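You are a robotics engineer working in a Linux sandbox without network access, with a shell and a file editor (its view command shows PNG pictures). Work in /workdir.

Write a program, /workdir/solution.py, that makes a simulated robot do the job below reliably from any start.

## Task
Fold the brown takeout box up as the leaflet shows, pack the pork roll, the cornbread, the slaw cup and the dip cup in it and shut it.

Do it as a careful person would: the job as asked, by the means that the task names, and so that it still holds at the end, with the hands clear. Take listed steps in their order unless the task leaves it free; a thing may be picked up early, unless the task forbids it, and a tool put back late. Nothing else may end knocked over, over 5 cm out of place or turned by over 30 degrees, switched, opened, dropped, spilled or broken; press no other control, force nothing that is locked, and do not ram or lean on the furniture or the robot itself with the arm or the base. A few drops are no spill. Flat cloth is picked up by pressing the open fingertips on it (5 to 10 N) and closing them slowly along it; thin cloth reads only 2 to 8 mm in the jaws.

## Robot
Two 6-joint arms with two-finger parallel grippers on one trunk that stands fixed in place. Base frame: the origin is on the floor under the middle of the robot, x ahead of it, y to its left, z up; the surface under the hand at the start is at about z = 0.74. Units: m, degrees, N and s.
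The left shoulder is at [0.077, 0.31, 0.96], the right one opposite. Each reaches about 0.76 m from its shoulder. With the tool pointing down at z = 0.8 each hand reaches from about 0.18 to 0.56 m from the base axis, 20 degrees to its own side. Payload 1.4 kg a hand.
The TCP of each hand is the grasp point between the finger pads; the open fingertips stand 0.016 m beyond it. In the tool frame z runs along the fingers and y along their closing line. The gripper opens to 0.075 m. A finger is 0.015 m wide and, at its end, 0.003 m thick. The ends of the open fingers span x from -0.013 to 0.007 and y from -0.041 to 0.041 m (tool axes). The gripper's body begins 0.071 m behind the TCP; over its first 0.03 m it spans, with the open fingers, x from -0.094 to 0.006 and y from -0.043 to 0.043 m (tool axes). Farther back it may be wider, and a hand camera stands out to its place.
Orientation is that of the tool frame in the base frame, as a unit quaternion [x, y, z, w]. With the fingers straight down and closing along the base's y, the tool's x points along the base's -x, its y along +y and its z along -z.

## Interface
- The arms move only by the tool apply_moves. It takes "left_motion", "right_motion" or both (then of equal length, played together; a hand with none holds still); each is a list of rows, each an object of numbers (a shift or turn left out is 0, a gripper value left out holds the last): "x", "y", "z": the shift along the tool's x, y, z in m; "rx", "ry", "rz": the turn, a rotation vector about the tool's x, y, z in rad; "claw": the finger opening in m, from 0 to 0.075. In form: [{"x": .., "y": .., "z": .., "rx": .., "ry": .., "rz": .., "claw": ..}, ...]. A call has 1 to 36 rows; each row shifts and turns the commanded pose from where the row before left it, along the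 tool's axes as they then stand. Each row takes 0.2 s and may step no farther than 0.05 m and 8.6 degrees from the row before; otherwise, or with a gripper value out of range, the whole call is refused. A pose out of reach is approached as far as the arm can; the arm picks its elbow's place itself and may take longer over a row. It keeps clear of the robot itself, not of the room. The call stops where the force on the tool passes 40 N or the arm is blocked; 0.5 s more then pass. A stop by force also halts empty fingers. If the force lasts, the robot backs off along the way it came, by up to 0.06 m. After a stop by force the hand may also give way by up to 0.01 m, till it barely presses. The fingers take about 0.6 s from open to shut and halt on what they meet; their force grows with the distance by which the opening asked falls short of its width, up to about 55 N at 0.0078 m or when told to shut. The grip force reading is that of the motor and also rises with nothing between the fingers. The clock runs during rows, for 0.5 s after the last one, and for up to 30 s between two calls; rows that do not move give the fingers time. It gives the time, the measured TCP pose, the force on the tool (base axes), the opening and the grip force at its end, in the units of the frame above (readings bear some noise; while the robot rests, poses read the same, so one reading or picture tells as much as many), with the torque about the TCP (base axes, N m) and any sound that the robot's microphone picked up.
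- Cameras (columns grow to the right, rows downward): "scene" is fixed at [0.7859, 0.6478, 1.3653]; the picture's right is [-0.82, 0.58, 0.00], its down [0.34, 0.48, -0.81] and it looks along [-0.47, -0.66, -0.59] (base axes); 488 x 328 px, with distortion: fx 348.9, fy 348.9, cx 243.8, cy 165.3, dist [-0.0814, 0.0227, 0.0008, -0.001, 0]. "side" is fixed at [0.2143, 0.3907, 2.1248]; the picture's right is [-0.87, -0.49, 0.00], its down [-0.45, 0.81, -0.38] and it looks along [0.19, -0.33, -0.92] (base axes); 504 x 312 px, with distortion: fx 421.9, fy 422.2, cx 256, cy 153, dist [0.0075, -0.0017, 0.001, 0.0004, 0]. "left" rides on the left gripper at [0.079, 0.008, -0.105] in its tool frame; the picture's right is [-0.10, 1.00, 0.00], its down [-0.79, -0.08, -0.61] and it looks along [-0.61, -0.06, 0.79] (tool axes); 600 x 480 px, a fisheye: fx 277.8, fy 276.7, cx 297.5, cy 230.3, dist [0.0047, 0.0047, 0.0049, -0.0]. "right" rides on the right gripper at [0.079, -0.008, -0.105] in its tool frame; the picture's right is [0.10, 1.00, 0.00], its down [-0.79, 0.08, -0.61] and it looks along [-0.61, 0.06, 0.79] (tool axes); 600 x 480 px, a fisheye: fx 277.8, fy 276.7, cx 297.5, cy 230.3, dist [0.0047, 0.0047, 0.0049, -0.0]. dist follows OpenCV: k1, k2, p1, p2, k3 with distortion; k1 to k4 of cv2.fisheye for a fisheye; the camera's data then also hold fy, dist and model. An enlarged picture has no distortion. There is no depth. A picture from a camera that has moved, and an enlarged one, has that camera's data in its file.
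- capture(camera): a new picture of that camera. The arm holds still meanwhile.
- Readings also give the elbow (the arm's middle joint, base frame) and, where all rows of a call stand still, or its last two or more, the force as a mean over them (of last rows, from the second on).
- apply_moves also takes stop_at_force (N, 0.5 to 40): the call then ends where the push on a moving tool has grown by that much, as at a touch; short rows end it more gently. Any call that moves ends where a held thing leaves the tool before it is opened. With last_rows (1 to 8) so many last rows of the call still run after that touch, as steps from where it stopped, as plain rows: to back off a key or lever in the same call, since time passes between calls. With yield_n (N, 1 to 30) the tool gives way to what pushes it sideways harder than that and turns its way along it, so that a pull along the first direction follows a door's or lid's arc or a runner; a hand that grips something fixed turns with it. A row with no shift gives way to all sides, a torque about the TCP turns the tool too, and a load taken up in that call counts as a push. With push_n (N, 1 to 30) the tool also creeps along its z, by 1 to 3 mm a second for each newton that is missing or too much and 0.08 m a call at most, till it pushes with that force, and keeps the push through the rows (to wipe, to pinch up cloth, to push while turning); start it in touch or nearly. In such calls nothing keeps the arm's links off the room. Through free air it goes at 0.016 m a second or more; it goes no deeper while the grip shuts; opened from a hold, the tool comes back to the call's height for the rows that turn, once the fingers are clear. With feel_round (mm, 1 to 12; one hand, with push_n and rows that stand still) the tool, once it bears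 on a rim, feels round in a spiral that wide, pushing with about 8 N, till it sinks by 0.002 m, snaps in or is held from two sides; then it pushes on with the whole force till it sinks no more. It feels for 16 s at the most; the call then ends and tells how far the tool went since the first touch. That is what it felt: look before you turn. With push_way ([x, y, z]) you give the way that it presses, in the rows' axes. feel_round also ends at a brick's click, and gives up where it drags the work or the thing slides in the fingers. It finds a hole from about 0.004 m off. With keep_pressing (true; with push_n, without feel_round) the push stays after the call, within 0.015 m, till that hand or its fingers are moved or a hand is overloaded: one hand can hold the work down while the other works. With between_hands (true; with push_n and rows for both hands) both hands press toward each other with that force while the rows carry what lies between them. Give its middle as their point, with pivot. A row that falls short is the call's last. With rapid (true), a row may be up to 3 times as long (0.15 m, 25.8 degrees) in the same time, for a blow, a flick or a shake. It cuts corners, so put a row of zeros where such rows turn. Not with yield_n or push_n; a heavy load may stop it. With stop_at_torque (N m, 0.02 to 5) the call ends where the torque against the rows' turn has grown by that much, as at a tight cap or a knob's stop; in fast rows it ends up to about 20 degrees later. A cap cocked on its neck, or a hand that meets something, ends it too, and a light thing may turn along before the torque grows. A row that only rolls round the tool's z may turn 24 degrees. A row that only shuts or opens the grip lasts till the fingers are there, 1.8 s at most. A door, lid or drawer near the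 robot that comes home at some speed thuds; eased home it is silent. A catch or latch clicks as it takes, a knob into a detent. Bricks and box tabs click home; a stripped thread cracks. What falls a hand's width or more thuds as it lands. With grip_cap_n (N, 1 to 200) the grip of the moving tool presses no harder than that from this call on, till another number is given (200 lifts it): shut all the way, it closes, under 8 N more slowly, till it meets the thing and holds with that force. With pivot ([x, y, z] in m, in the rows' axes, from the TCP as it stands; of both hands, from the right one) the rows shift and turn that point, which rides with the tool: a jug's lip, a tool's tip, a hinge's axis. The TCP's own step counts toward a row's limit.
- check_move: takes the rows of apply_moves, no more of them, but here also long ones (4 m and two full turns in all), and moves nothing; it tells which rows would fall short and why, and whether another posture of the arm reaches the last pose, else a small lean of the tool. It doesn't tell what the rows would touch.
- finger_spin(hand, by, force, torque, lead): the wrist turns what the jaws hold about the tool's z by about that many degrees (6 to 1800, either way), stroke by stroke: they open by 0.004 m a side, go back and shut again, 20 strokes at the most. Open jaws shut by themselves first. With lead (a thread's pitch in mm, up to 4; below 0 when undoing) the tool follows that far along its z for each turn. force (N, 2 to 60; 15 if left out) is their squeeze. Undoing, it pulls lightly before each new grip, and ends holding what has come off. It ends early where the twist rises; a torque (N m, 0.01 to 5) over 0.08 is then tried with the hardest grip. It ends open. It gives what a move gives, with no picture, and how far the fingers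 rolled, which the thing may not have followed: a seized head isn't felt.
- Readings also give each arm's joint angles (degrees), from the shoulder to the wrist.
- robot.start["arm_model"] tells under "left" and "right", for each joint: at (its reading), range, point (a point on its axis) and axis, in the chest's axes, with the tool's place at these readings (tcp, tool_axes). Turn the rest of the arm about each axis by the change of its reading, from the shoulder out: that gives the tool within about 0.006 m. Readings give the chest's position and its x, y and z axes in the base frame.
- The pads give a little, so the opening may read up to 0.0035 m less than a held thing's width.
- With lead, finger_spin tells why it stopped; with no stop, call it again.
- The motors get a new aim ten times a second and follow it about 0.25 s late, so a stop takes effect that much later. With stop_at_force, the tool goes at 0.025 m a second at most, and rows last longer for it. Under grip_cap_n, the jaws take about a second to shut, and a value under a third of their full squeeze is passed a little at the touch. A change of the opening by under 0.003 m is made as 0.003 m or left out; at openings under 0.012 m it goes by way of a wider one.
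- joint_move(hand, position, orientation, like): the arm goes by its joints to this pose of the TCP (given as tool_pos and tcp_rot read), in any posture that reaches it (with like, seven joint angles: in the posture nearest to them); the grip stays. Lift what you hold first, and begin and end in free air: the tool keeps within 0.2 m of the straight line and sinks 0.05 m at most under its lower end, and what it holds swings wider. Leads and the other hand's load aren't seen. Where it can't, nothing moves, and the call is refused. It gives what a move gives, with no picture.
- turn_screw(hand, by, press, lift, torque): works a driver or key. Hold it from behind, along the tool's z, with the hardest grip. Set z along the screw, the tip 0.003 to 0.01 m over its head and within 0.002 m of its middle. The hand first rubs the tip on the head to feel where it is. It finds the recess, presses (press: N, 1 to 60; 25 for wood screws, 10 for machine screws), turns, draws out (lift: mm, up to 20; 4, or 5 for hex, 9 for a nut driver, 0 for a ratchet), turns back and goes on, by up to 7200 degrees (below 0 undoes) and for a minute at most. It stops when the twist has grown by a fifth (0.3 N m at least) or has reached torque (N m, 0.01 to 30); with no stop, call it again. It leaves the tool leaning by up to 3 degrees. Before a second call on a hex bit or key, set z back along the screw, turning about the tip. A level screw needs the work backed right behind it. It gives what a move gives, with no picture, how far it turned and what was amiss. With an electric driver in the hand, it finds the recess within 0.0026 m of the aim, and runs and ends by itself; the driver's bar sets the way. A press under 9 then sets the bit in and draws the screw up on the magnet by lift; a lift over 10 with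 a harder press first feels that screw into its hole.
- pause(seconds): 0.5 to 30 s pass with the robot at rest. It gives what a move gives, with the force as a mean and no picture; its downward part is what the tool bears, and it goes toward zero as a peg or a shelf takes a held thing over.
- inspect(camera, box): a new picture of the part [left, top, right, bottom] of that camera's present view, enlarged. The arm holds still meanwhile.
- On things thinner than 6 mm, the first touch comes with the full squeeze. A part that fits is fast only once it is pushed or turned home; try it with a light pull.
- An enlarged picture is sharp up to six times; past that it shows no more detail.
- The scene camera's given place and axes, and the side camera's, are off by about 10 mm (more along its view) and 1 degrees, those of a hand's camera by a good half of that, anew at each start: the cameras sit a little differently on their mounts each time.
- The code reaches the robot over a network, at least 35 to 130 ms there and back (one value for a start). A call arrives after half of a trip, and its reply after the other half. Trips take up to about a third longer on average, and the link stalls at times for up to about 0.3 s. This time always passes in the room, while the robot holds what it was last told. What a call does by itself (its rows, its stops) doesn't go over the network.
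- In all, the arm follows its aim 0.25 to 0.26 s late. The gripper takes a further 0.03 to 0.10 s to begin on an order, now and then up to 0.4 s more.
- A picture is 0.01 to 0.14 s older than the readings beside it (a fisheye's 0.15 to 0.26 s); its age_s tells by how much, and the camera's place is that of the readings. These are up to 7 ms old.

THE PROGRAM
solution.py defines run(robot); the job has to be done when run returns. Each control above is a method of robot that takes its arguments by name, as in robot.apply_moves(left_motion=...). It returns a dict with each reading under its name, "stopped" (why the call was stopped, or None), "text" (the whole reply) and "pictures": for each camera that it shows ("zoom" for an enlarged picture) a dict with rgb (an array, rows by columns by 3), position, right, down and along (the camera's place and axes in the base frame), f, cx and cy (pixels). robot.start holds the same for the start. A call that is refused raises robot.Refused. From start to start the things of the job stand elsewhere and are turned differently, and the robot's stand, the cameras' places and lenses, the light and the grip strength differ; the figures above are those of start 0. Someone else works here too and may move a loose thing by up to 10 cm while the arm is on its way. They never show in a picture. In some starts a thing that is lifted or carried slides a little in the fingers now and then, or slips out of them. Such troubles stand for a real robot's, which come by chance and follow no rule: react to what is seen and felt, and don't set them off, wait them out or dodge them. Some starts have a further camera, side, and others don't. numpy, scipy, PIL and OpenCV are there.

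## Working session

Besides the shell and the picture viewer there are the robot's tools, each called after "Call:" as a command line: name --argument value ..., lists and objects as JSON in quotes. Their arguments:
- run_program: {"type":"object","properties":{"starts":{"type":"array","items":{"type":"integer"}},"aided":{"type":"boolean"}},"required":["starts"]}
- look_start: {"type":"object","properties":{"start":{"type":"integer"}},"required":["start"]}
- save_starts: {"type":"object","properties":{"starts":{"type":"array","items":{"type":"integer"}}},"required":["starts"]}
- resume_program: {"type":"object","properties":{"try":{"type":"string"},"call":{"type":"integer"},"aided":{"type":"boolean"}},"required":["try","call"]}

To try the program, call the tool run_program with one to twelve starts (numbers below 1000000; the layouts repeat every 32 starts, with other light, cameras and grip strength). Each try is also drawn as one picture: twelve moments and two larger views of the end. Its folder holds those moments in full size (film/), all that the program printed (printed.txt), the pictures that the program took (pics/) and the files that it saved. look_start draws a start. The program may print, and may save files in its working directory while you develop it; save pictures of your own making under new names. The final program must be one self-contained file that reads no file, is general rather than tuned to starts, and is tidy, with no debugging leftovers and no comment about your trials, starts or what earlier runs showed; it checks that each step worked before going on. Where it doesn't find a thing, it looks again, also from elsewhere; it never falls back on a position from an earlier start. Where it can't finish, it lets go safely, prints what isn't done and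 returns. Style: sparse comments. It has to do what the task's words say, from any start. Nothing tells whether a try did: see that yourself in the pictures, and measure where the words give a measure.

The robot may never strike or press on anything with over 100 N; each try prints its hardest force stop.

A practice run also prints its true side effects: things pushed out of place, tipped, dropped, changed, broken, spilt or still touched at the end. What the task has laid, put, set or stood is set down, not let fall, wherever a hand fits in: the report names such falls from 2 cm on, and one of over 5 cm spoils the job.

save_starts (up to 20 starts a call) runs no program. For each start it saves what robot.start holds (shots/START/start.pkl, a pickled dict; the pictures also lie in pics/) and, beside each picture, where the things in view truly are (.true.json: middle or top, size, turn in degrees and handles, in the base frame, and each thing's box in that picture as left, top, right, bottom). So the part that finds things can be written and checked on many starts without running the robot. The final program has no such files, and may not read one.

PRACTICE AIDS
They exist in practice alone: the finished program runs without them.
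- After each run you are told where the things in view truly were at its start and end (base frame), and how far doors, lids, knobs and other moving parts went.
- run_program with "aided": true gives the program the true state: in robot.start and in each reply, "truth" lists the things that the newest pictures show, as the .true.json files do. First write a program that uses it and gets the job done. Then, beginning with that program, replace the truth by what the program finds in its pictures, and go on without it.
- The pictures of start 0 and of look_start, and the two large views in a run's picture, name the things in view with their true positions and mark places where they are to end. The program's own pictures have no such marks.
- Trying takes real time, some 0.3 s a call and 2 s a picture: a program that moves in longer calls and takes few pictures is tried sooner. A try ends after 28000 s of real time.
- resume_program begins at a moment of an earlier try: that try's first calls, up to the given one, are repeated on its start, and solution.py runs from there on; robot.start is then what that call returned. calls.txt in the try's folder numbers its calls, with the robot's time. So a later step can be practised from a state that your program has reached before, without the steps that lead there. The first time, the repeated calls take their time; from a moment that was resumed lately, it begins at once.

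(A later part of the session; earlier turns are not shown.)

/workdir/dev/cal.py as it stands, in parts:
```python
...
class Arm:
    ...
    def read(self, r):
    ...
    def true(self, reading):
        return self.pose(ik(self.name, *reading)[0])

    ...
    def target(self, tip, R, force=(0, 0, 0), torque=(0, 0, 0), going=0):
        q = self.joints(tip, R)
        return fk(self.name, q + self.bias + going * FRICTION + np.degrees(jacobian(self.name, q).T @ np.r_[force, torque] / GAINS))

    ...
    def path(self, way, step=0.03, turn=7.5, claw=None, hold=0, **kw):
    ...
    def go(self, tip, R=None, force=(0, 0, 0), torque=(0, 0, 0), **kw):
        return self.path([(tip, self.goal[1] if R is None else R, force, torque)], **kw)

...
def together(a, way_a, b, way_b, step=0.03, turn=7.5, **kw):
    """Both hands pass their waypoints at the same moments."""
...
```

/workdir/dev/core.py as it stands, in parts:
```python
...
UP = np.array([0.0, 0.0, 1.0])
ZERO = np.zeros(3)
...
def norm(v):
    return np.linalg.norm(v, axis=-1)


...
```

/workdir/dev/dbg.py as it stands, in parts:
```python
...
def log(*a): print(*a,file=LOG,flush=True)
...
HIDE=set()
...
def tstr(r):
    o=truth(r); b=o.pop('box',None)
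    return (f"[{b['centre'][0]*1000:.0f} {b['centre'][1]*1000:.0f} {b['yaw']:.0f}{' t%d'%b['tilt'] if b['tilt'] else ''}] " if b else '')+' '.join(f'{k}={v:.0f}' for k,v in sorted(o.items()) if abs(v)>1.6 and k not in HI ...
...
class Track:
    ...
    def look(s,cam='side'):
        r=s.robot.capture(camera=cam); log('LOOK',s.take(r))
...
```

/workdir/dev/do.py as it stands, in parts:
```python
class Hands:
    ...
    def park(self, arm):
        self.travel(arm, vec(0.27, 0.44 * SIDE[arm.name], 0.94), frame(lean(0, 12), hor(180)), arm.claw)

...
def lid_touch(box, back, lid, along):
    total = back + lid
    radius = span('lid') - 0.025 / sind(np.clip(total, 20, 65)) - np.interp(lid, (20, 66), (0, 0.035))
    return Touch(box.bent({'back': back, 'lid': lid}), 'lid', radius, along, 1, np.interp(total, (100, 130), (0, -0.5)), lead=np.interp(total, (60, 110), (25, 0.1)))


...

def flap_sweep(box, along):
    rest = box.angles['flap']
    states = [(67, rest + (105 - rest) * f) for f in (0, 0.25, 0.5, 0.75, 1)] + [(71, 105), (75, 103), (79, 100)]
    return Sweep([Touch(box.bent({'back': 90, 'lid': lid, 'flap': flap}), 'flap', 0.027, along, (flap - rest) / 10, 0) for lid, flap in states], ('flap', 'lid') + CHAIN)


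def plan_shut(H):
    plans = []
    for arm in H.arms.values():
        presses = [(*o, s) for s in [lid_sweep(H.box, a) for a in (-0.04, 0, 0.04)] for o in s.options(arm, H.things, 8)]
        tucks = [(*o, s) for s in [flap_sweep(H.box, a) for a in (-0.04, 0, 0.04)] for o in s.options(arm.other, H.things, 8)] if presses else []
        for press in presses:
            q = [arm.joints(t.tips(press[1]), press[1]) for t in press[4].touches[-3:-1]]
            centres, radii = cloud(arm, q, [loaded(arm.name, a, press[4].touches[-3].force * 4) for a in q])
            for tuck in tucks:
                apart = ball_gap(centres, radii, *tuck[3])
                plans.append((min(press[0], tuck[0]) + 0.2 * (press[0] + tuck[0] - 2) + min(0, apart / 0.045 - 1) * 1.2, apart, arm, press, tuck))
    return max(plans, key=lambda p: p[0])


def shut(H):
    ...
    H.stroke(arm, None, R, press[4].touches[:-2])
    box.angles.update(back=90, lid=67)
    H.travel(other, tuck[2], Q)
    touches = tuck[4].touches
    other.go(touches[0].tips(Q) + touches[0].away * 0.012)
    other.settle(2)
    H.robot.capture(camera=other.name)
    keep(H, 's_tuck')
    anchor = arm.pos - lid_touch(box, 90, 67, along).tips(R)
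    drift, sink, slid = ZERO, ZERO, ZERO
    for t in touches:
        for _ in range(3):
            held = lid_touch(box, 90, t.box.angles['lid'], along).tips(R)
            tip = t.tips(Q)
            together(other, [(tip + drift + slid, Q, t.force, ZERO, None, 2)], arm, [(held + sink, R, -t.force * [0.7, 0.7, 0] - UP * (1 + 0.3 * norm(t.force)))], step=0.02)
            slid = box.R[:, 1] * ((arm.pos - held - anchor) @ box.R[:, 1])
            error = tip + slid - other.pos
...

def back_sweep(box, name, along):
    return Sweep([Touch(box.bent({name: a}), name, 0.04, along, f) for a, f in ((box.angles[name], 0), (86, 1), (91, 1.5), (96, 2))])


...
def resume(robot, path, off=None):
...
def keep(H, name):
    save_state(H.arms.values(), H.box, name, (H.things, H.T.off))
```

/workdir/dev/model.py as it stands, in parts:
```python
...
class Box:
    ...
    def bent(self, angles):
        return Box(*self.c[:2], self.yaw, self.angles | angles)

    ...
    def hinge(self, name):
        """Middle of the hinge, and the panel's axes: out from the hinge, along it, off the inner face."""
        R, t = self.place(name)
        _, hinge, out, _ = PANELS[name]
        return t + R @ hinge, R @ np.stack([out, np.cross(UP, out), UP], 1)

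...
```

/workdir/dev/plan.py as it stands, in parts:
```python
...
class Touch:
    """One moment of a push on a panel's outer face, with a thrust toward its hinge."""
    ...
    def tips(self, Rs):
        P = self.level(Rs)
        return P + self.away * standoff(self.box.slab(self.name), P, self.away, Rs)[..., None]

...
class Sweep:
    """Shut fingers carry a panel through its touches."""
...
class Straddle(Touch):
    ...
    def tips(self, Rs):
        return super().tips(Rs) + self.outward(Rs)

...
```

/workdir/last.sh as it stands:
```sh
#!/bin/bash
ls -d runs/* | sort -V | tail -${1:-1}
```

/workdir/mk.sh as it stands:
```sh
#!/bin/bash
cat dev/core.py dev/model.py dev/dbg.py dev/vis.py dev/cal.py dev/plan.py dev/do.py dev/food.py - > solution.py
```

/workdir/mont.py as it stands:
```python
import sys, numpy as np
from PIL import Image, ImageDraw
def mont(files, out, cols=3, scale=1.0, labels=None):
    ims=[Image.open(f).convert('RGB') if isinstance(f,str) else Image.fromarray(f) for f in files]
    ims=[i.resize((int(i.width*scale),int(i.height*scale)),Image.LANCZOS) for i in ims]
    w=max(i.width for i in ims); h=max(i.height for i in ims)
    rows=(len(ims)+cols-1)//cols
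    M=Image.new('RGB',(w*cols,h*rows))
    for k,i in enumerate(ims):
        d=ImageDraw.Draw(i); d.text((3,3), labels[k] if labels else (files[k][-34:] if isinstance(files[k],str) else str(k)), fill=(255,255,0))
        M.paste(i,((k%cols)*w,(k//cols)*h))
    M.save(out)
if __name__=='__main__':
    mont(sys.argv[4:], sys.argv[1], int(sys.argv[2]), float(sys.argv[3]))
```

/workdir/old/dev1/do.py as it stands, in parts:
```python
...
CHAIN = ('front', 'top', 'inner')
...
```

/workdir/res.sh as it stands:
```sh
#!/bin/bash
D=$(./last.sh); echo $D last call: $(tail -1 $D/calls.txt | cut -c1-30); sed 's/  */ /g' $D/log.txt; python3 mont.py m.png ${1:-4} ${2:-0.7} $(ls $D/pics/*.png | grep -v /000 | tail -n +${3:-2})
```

```bash
cd /workdir && ./res.sh 4 0.7 | grep -v "^ press A\|^ close\|^ top "
```

```text
runs/081_start17 last call: 715 1225.0 s capture
NIP near wing 0 right 0.88 [ 0. 0. 1. 34.] level -2.0
NOTE right stopped in row 2 (right hand): the force on the tool passed its limit at 40 N (the readings are from after the stop); the commanded pose is now the measured one
low [380 32 180] 
LOOK [380 32 180] 
NIP near wing 1 right 0.88 [ 0. 0. 1. 34.] level -1.1
lifted [381 33 180] rw=16
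LOOK [381 33 180] rw=16
plan 0.72 left near wing [47. 80. 88.] z [ 0.1 0.5 -0.9] x [ 0.1 -0.9 -0.5] pin [-40. 230.] [-0. -0.8 -0.6] t 8
 near wing 16 err [-4.1 2.7 0.1] push [-4.1 0.1 0.4] pin [ 2.2 -1.8] [381 33 180] rw=15
 near wing 28 err [ 1.4 2.5 -4.3] push [-4.7 -2.5 2.7] pin [ 2.4 -1.8] [381 33 180] rw=15
 near wing 40 err [ 4.3 2.3 -4.1] push [-4.4 -3.2 4.5] pin [ 1.6 -1.7] [381 33 180] rw=26
 near wing 40 err [ 1.7 1.8 -0.9] push [-5.4 -3.4 4.4] pin [ 1.9 -1.5] [381 33 180] rw=31
 near wing 52 err [3.3 1.6 2.5] push [-5.2 -3. 4.2] pin [ 1.4 -1.4] [381 33 180] rw=44
 near wing 52 err [1.7 0.9 1.9] push [-6. -2.1 2.2] pin [ 1.9 -1.1] [381 33 180] rw=45
 near wing 65 err [0. 1.6 5.9] push [-5.9 -1. 0.3] pin [ 1.7 -1.6] [381 33 180] rw=61
 near wing 82 err [-14.6 2. 9. ] push [-4.9 -0.5 -1.8] pin [ 1.9 -1.6] [381 33 180] rw=98
 near wing 98 err [-1. 1.6 6.4] push [-3.1 0.5 -3.9] pin [ 0.7 -0.7] [381 33 180] rw=100
 near wing 115 err [-0.3 0.6 0.3] push [-3.3 -0.1 -4.2] pin [ 0.7 -0.7] [381 33 180] rw=118
 near wing 132 err [ 4.2 -0.4 -0.8] push [-3.4 -0.1 -4.9] pin [ 0.4 -0.3] [381 33 180] rw=128
 near wing 132 err [ 0.1 0.4 -3.6] push [-3.7 -0.5 -4.4] pin [ 0.7 -1.1] [381 33 180] rw=137
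 near wing 148 err [ 5.5 -0.2 -0.5] push [-2.9 -0.8 -4.8] pin [ 0.3 -0.8] [381 33 180] rw=144
 near wing 148 err [ 1.3 -1.9 -4.3] push [-3.1 -1.2 -4.2] pin [0.2 0.1] [381 33 180] rw=155
 near wing 165 err [ 4.6 -2.1 -1.6] push [-2.2 -0.9 -4.4] pin [-0.1 0.2] [381 33 180] rw=165
held [381 33 180] rw=165
LOOK [381 33 180] rw=95
NIP far wing 0 right 1.00 [ 0. 0. 1. 40.] level -2.0
slipped [382 32 -179] lw=13 rw=95
LOOK [382 32 -179] lw=13 rw=95
plan 0.66 right far wing [55. 81. 82.] z [-0.1 -0.2 -1. ] x [ 0. -1. 0.2] pin [ 40. 200.] [-0.3 0.4 -0.9] t 4
 far wing 13 err [ 9.1 -0.8 1.2] push [ 3.5 -0.7 -2.1] pin [-3.8 -0.6] [382 32 -179] lw=16 rw=95
 far wing 25 err [-0.8 -0.7 -4.7] push [4.5 0.4 1. ] pin [-3.7 -0.5] [382 32 -179] lw=14 rw=95
 far wing 37 err [-3.1 -1.1 -3.8] push [4.8 1.1 2.4] pin [-3. -0.] [382 32 -179] lw=25 rw=95
 far wing 37 err [-0.7 -0.7 -0.5] push [5.3 1.3 2.4] pin [-3.3 -0.1] [382 32 -179] lw=31 rw=95
 far wing 49 err [-4.5 -0.9 -1.8] push [4.8 1.6 3.9] pin [-2.7 0.1] [382 32 -179] lw=39 rw=95
 far wing 49 err [ 0.7 -0.7 2.6] push [5.5 1.5 3. ] pin [-3.1 0.2] [382 32 -180] lw=47 rw=95
 far wing 65 err [-2.6 -0.9 3.5] push [4.7 1.4 3.5] pin [-2.6 0.3] [382 32 -180] lw=59 rw=95
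 far wing 65 err [ 0.1 -0.1 4.9] push [5. 1.2 2.3] pin [-2.8 0.2] [382 32 -180] lw=62 rw=95
 far wing 82 err [-0.2 -0.7 5.5] push [5.4 0.8 0.3] pin [-3.2 0.1] [382 32 -180] lw=77 rw=95
 far wing 98 err [10. -0.8 1.9] push [ 4.7 0.6 -1.9] pin [-3.4 -0.2] [382 32 -180] lw=108 rw=95
 far wing 115 err [-3.9 -0.7 1.5] push [ 3.4 0.6 -2.6] pin [-2. 0.3] [382 32 -180] lw=105 rw=95
 far wing 115 err [-0.3 -0.5 -2.4] push [ 4.5 1.4 -1.4] pin [-2.5 0.1] [382 32 -180] lw=112 rw=95
 far wing 132 err [-8. 0.7 0.1] push [ 4.3 1.2 -2.2] pin [-1.9 0.4] [382 32 -180] lw=115 rw=95
 far wing 132 err [ 1.6 -0.1 -5. ] push [ 5.3 2. -1. ] pin [-2.7 0.3] [382 32 -180] lw=136 rw=95
 far wing 148 err [-6.3 0.4 0.6] push [ 4.1 1.8 -1.5] pin [-1. -0.1] [382 32 -180] lw=138 rw=95
 far wing 148 err [-3.4 0.3 -1.5] push [ 5.2 2.1 -1. ] pin [-1.4 0. ] [382 32 -180] lw=144 rw=95
 far wing 165 err [-6.2 0.1 1.2] push [ 3.8 1.6 -2. ] pin [-0.2 0.8] [382 32 -180] lw=159 rw=95
 far wing 165 err [-5.4 0.6 -0.4] push [ 4.7 2.3 -1.2] pin [-0.2 0.5] [382 32 -180] lw=162 rw=95
held [382 32 -180] lw=162 rw=95
LOOK [382 32 -180] lw=94 rw=95
NIP flap 1 right 0.98 [-20. 0. -1. 40.] level -2.0
slipped [382 29 -179] flap=21 lw=94 rw=95
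LOOK [382 29 -179] flap=21 lw=94 rw=95
plan 0.83 right flap [75. 88. 88.] z [-0. -0.6 -0.8] x [ 1. -0. -0.] pin [ 0. 200.] [-0.2 0.3 -0.9] t 2
 flap 21 err [-0.8 -6.4 1.7] push [-0.1 -3.6 -0. ] pin [1.6 3.7] [382 29 -179] flap=26 lw=94 rw=95
 flap 33 err [-0.9 2.6 -4.6] push [-0.3 -4.1 0.1] pin [1.5 3.2] [382 29 -179] flap=29 lw=94 rw=95
 flap 33 err [-0.9 -0.8 -0.3] push [-0.2 -4.6 -0. ] pin [1.6 3.6] [382 29 -179] flap=36 lw=94 rw=95
 flap 45 err [-0.8 1.4 -3.8] push [ 0.1 -2.7 2.1] pin [1.7 2.8] [382 29 -179] flap=44 lw=94 rw=95
 flap 65 err [-0.5 2.6 -2.1] push [-0.2 -2.4 3.4] pin [1.4 1.9] [382 29 -179] flap=63 lw=94 rw=95
 flap 65 err [-0.6 0.6 -1.4] push [-0.2 -3.1 3.5] pin [1.3 2.4] [382 29 -179] flap=67 lw=94 rw=95
 flap 79 err [-0.8 -0.6 -1.8] push [ 0. -3.2 4.1] pin [1.5 2.7] [382 29 -179] flap=83 lw=94 rw=95
 flap 94 err [0.3 0. 1.3] push [-0.1 -4. 2.7] pin [1.4 2.8] [382 29 -179] flap=98 lw=94 rw=95
 flap 108 err [ 3.1 -4.4 2.4] push [-0.5 -3.3 1.4] pin [1.4 2.8] [382 29 -179] flap=117 lw=94 rw=95
held [382 29 -179] flap=118 lw=94 rw=95
LOOK [382 29 -179] flap=66 lw=94 rw=95
plan 0.91 right near wing [ 48. 100. 92.] z [ 0.1 0. -1. ] x [0. 1. 0.] pin [-58. -35.] [ 0.2 0.3 -0.9] t 1
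w 0.0028
[382 30 -179] flap=66 lid=4 rw=94
back [383 29 -179] flap=66 lid=4 rw=95
[383 29 -179] bw=19 flap=66 rw=95
LOOK [383 29 -179] bw=19 flap=66 lw=94 rw=95
SHUT 0.82 49.133205 right 0.8529373366796396 [-0.2 -0.6 -0.8] 0.9699155169608485 [ 0. 0.3 -0.9] [1. 0.1 0.1] [ 40. -18.5 52.5] [ 0. -78.4 60.4]
 lid 31 3 err [-2.5 -1.3 4.2] push [ 0.3 -1.2 0.3] pin [0. 0.] [383 29 -179] bw=33 flap=66 lid=2 lw=94 rw=95
 lid 44 4 err [1.1 0.3 0.5] push [ 0.3 -1.7 0.1] pin [0. 0.] [383 29 -179] bw=44 flap=66 lid=5 lw=94 rw=95
 lid 57 6 err [1.5 0.4 2.3] push [-0.2 -2.8 -1.6] pin [0. 0.] [383 29 -179] bw=56 flap=66 lid=8 lw=94 rw=95
 lid 70 7 err [0.6 0.9 1.7] push [-0.9 -2.9 -1.7] pin [0. 0.] [383 29 -179] bw=69 flap=66 lid=9 lw=94 rw=95
 lid 83 8 err [0.6 0. 2.3] push [-0.7 -2.8 -2.1] pin [0. 0.] [383 29 -179] bw=83 flap=66 lid=9 lw=94 rw=95
 lid 89 10 err [ 0.1 -0.6 -1.4] push [-0.3 -3.1 -3.7] pin [0. 0.] [383 29 -179] bw=90 flap=66 lid=9 lw=94 rw=95
 lid 90 25 err [-2. 0.2 3. ] push [-0.3 -3.6 -5. ] pin [0. 0.] [383 29 -179] bw=90 flap=66 lid=24 lw=94 rw=95
 lid 90 40 err [-2.1 -7.6 9. ] push [-0.5 -3.9 -7.2] pin [0. 0.] [383 29 -179] bw=90 flap=66 lid=39 lw=94 rw=95
 lid 90 55 err [-1.4 -2. 2.6] push [-0.5 -4. -7.9] pin [0. 0.] [383 29 -179] bw=90 flap=66 lid=54 lw=94 rw=95
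 lid 90 67 err [-0.2 -1.2 -0.3] push [-0.5 -3.8 -8.1] pin [0. 0.] [383 29 -179] bw=90 flap=66 lid=67 lw=94 rw=95
 tuck 67 66 B [ 0.5 -2. -0.2] [ 0.3 0.6 -2.2] A [1.3 3.1 3.3] [-0. -0.4 -1.5] [383 29 -179] bw=90 flap=68 lid=66 rw=95
 tuck 67 76 B [ 0.6 7.3 -1.9] [-0.2 0.8 -0.8] A [ 1.1 -1.2 4.5] [-0.8 -3.9 -6.2] [383 29 -179] bw=85 flap=80 lid=71 rw=95
 tuck 67 86 B [-0.5 1.8 -2.8] [ 0.1 -0.3 0.8] A [ 0.6 -1.7 2.5] [-1. -4.5 -6.8] [383 29 -179] bw=85 flap=79 lid=72 rw=95
 tuck 67 95 B [ 0.6 2.7 -0.1] [ 0.2 1.3 -0.1] A [-2.2 -3.8 2.7] [-0.5 -4. -6.5] [383 29 -179] bw=85 flap=80 lid=72 rw=95
 tuck 67 105 B [ 0.4 -1.2 1.2] [ 0.1 2.4 -0.7] A [-3.2 -2.5 3. ] [-0.3 -3.4 -5.6] [383 28 -179] bw=85 flap=82 lid=72 rw=95
 tuck 71 105 B [-0.5 2.3 2.4] [ 0.1 2.3 -1.1] A [-1.9 -2.3 3.6] [-0.4 -5.3 -8.2] [383 26 -180] bw=86 flap=86 lid=75 rw=95
 tuck 75 103 B [-1.2 2.9 2.8] [ 0.1 1.4 -1.1] A [-1.5 -1.7 2.2] [-0.3 -5.4 -8.6] [383 24 -180] bw=86 flap=86 lid=78 rw=95
 tuck 79 100 B [-1.6 1.9 5.1] [ 0. 1.5 -2.9] A [-1.4 -1.3 9.5] [ -1.1 -8. -12.3] [383 24 -180] bw=88 flap=88 lid=76 rw=95
free [383 24 -180] bw=89 flap=88 lid=76 rw=95
press [383 24 -180] bw=88 flap=40 lid=88 lw=94 rw=95
press [383 24 -180] bw=90 flap=28 lid=87 lw=94 rw=95
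[383 24 -180] bw=90 flap=23 lid=87 lw=94 rw=95
up 0.004 [383 24 -180] bw=90 flap=44 lid=82 lw=94 rw=95
up 0.012 [383 24 -180] bw=89 flap=44 lid=79 lw=94 rw=95
up 0.03 [383 24 -180] bw=86 flap=44 lid=74 lw=94 rw=95
up 0.06 [383 24 -180] bw=84 flap=44 lid=64 lw=94 rw=95
[383 24 -180] bw=51 flap=44 lid=53 lw=94 rw=95
[383 24 -180] bw=51 flap=44 lid=53 lw=94 rw=95
[383 24 -180] bw=51 flap=44 lid=53 lw=94 rw=95
LOOK [383 24 -180] bw=51 flap=44 lid=53 lw=94 rw=95
```

View /workdir/m.png

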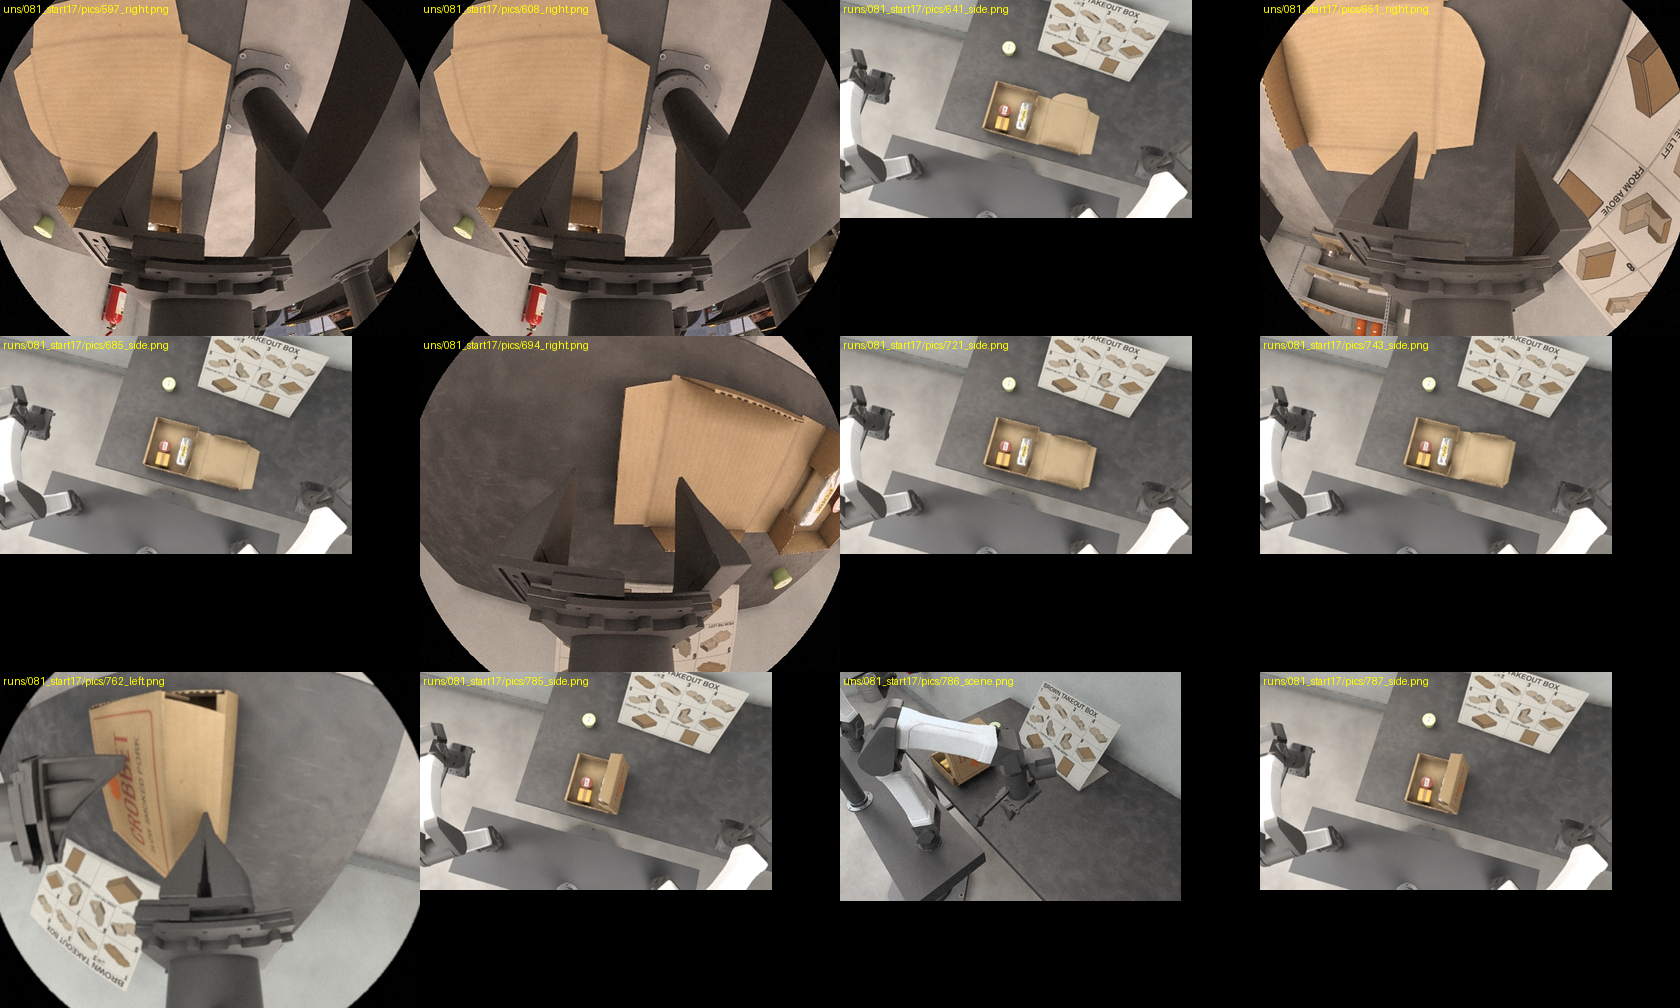

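```bash
cd /workdir
grep -n capture runs/081_start17/calls.txt | tail -6; python3 - <<'E'
s=open('dev/do.py').read()
a=s.index('def flap_sweep'); b=s.index('def plan_shut')
s=s[:a]+'''def flap_sweep(box, along):
    rest = box.angles['flap']
    states = (67, rest, 34), (67, rest * 0.7 + 32, 31), (67, rest * 0.35 + 70, 28), (67, 107, 25), (72, 112, 24), (77, 115, 22)
    forces = 0, 1.5, 2.8, 4.2, 4.5, 4.5
    return Sweep([Touch(box.bent({'back': 90, 'lid': lid, 'flap': flap}), 'flap', radius / 1000, along, f, f / 2) for (lid, flap, radius), f in zip(states, forces)], ('flap', 'lid') + CHAIN)


'''+s[b:]
a=s.index("    anchor = arm.pos - lid_touch"); b=s.index('def back_sweep')
s=s[:a]+'''    tuck_in(H, arm, R, along, Q, touches)


def tuck_in(H, arm, R, along, Q, touches):
    box, other = H.box, arm.other
    drift, sink = ZERO, arm.true(arm.cmd)[0] - arm.target(*arm.goal)[0] * 0 - arm.true(arm.cmd)[0] + arm.goal[0] - lid_touch(box, 90, 67, along).tips(R)
    log('sink', sink * 1000)
    for t in touches[1:]:
        for _ in range(4):
            held = lid_touch(box, 90, t.box.angles['lid'], along).tips(R)
            tip = t.tips(Q)
            together(other, [(tip + drift, Q, t.force, ZERO, None, 2)], arm, [(held + sink, R, -t.force * [0.7, 0.7, 0] - UP * (1 + 0.7 * norm(t.force)))], step=0.02)
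            error = tip - other.pos
            drift = np.clip(drift + 0.7 * error, -0.025, 0.025)
            sink = np.clip(sink + 0.7 * (held - arm.pos), -0.025, 0.025)
            log('  tuck %.0f %.0f' % (t.box.angles['lid'], t.box.angles['flap']), 'B', -error @ box.R * 1000, other.push @ box.R, 'A', (arm.pos - held) @ box.R * 1000, arm.push @ box.R, tstr(arm.last))
            if -error @ t.away < 0.002:
                break
    tip = tip + t.away * 0.012
    for _ in range(3):
        held = lid_touch(box, 90, 83, along).tips(R)
        together(other, [(tip, Q, ZERO, ZERO, None, 2)], arm, [(held + sink, R, -UP * 3)], step=0.02)
        sink = np.clip(sink + 0.7 * (held - arm.pos), -0.025, 0.025)
        log('  in', (other.pos - tip) @ box.R * 1000, 'A', (arm.pos - held) @ box.R * 1000, arm.push @ box.R, tstr(arm.last))
    other.path([(other.pos + t.away * 0.02, Q), (other.pos + t.away * 0.03 - Q[:, 2] * 0.04, Q)])
    log('free', tstr(other.last))
    H.park(other)
    for lid in (87, 91):
        arm.path([(lid_touch(box, 90, lid, along).tips(R) + sink, R, -UP * 6, ZERO, None, 3)]); log('press', tstr(arm.last))
    log(tstr(H.robot.pause(seconds=5)))
    tip = arm.pos
    for z in (0.004, 0.012, 0.03, 0.06):
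        arm.go(tip + UP * z); log('up', z, tstr(arm.last))
    box.angles.update(lid=80)
    H.park(arm)
    for _ in range(4):
        log(tstr(H.robot.pause(seconds=8)))
    H.T.look()


'''+s[b:]
open('dev/do.py','w').write(s)
E
./mk.sh <<'E'
def run(robot):
    H,L,R,B=resume(robot,'/workdir/runs/081_start17/s_tuck.pkl'); HIDE.update(('lbe','rbe','rs','rfe','lfe','ls','top','iw','fw'))
    try:
        along=0.04*np.sign(B.hinge('lid')[1][:, 1] @ B.R[:, 0])
        tuck_in(H,R,R.goal[1],along,L.goal[1],flap_sweep(B,0).touches)
    except (Failed,AssertionError,ValueError) as e:
        log('FAIL',e); keep(H,'s_fail')
    robot.capture(camera='scene'); robot.capture(camera='side')
E
```

```text
651:651 1115.0 s capture
672:672 1157.2 s capture
691:691 1181.0 s capture
713:713 1224.8 s capture
714:714 1224.9 s capture
715:715 1225.0 s capture
```

Call:
resume_program --try "081_start17" --call 691 --aided true

```text
start 17: the program ran to its end; ended at 1242 s after 25 calls; force stops 1, the hardest at 40 N; side effects: to roll broken; pork roll was let fall 3 cm into its place; picture: runs/082_start17/film.png
truly, at the start (base frame, m): brown takeout box middle [0.412, -0.213, 0.741], turned 175.0 degrees; pork roll middle [0.495, 0.037, 0.759], turned -2.0 degrees; brown takeout box inside top [0.412, -0.215, 0.743], turned 175.0 degrees; cornbread middle [0.349, 0.072, 0.757], turned 54.0 degrees; slaw cup middle [0.577, 0.185, 0.76], turned -172.0 degrees; dip cup middle [0.459, 0.211, 0.756], turned 15.0 degrees; brown takeout box right side middle [0.285, -0.203, 0.741], turned to 0.0 degrees (shut 90.0, open 0.0); brown takeout box right front ear middle [0.294, -0.086, 0.741], turned to -0.0 degrees (shut 90.0, open 0.0); brown takeout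 box front wall middle [0.422, -0.095, 0.741], turned to -0.0 degrees (shut 90.0, open 0.0); brown takeout box wall top middle [0.424, -0.066, 0.741], turned to -0.0 degrees (shut 90.0, open 0.0); brown takeout box right back ear middle [0.275, -0.32, 0.741], turned to 0.0 degrees (shut 90.0, open 0.0); brown takeout box inner wall middle [0.426, -0.036, 0.741], turned to -0.0 degrees (shut 90.0, open 0.0); brown takeout box back wall middle [0.403, -0.331, 0.741], turned to -0.0 degrees (shut 90.0, open 0.0); brown takeout box left side middle [0.54, -0.223, 0.741], turned to 0.0 degrees (shut 90.0, open 0.0); brown takeout box left front ear middle [0.549, -0.106, 0.741], turned to -0.0 degrees (shut 90.0, open 0.0); brown takeout box right lid wing middle [0.276, -0.438, 0.741], turned to 0.0 degrees (shut 90.0, open 0.0)
truly, at the end (base frame, m): brown takeout box middle [0.383, 0.019, 0.741], turned 179.0 degrees; pork roll middle [0.377, -0.035, 0.762], turned -2.0 degrees; brown takeout box inside top [0.383, 0.017, 0.743], turned 179.0 degrees; cornbread middle [0.325, 0.042, 0.76], turned 1.0 degrees; slaw cup middle [0.646, 0.117, 0.76], turned -179.0 degrees; dip cup middle [0.38, 0.046, 0.759], turned 1.0 degrees; brown takeout box lid middle [0.381, -0.084, 0.867], turned to 53.1 degrees (shut 90.0, open 0.0); brown takeout box right lid wing middle [0.286, -0.061, 0.865], turned to 94.7 degrees (shut 90.0, open 0.0); brown takeout box wall top middle [0.386, 0.107, 0.795], turned to 81.0 degrees (shut 90.0, open 0.0); brown takeout box front wall middle [0.386, 0.11, 0.768], turned to 89.5 degrees (shut 90.0, open 0.0); brown takeout box inner wall middle [0.385, 0.103, 0.77], turned to 98.2 degrees (shut 90.0, open 0.0); brown takeout box lid flap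 middle [0.382, -0.043, 0.96], turned to 48.6 degrees (shut 90.0, open 0.0); brown takeout box back wall middle [0.381, -0.09, 0.762], turned to 51.3 degrees (shut 90.0, open 0.0); brown takeout box right back ear middle [0.309, -0.069, 0.768], turned to 87.1 degrees (shut 90.0, open 0.0)
truly, parts that move: brown takeout box right side turns from 90 (shut) to 0 (open) degrees: 0 at the start, 0 to 90.1 on the way, 89.8 at the end; brown takeout box right front ear turns from 90 (shut) to 0 (open) degrees: -0 at the start, -0 to -0 on the way, -0 at the end; brown takeout box front wall turns from 90 (shut) to 0 (open) degrees: -0 at the start, -0 to 89.6 on the way, 89.5 at the end; brown takeout box wall top turns from 90 (shut) to 0 (open) degrees: -0 at the start, -0 to 81 on the way, 81 at the end; brown takeout box right back ear turns from 90 (shut) to 0 (open) degrees: 0 at the start, 0 to 90.1 on the way, 87.1 at the end; brown takeout box inner wall turns from 90 (shut) to 0 (open) degrees: -0 at the start, -0 to 98.3 on the way, 98.2 at the end; brown takeout box back wall turns from 90 (shut) to 0 (open) degrees: -0 at the start, -0.1 to 90.5 on the way, 51.3 at the end; brown takeout box left side turns from 90 (shut) to 0 (open) degrees: 0 at the start, 0 to 90 on the way, 89.5 at the end
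```

```bash
cd /workdir && ./res.sh 3 1 1
```

```text
runs/082_start17 last call: 716 1242.2 s capture
sink [ -2.6 -6.9 -17. ]
 tuck 67 78 B [-0.8 6.9 1.3] [ 0.4 1.2 -2.3] A [ 1. 1.2 -6.6] [-0.2 -2.9 -7. ] [383 29 -179] bw=88 flap=67 lid=72 lw=94 rw=95
 tuck 67 93 B [-0.4 3.3 0.4] [ 0.3 2.2 -1.5] A [ 3.3 3.6 -7.9] [ 0. -1.1 -2.7] [382 27 -179] bw=86 flap=69 lid=75 lw=94 rw=95
 tuck 67 107 B [-1.2 3.6 0.9] [0.3 2.6 0.8] A [ 3.5 4. -6.5] [ 0.1 -1.8 -2.8] [382 23 180] bw=86 flap=73 lid=75 lw=94 rw=95
 tuck 72 112 B [-3.9 6. 7.2] [ 0.5 2. -0.9] A [ 1.5 1.5 -1.1] [-0.7 -5. -7.3] [383 19 179] bw=86 flap=73 lid=78 lw=94 rw=95
 tuck 77 115 B [-4.3 3.9 4.2] [ 0.8 1.2 -0.8] A [ 1.1 0.4 -1.3] [-0.7 -4.6 -7. ] [383 18 179] bw=87 flap=71 lid=82 lw=94 rw=95
 in [ 3.2 1.4 -3.9] A [-1.8 2. 2.5] [-1. -3.7 -7.5] [383 18 179] bw=88 flap=62 lid=84 lw=94 rw=95
 in [ 3.1 1.4 -3.9] A [-1.1 1.6 2.1] [-1. -4.6 -8.7] [383 18 179] bw=88 flap=62 lid=84 lw=94 rw=95
 in [ 3. 1.4 -3.8] A [-0.6 0.8 0.1] [-0.9 -4.6 -8.7] [383 18 179] bw=89 flap=59 lid=84 lw=94 rw=95
free [383 18 179] bw=89 flap=59 lid=84 lw=94 rw=95
press [383 18 179] bw=90 flap=41 lid=86 lw=94 rw=95
press [383 18 179] bw=90 flap=31 lid=87 lw=94 rw=95
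[383 19 179] bw=90 flap=29 lid=87 lw=94 rw=95
up 0.004 [383 19 179] bw=90 flap=48 lid=82 lw=94 rw=95
up 0.012 [383 19 179] bw=88 flap=48 lid=80 lw=94 rw=95
up 0.03 [383 19 179] bw=86 flap=48 lid=74 lw=94 rw=95
up 0.06 [383 19 179] bw=84 flap=48 lid=65 lw=94 rw=95
[383 19 179] bw=51 flap=49 lid=53 lw=94 rw=95
[383 19 179] bw=51 flap=49 lid=53 lw=94 rw=95
[383 19 179] bw=51 flap=49 lid=53 lw=94 rw=95
[383 19 179] bw=51 flap=49 lid=53 lw=94 rw=95
LOOK [383 19 179] bw=51 flap=49 lid=53 lw=94 rw=95
```

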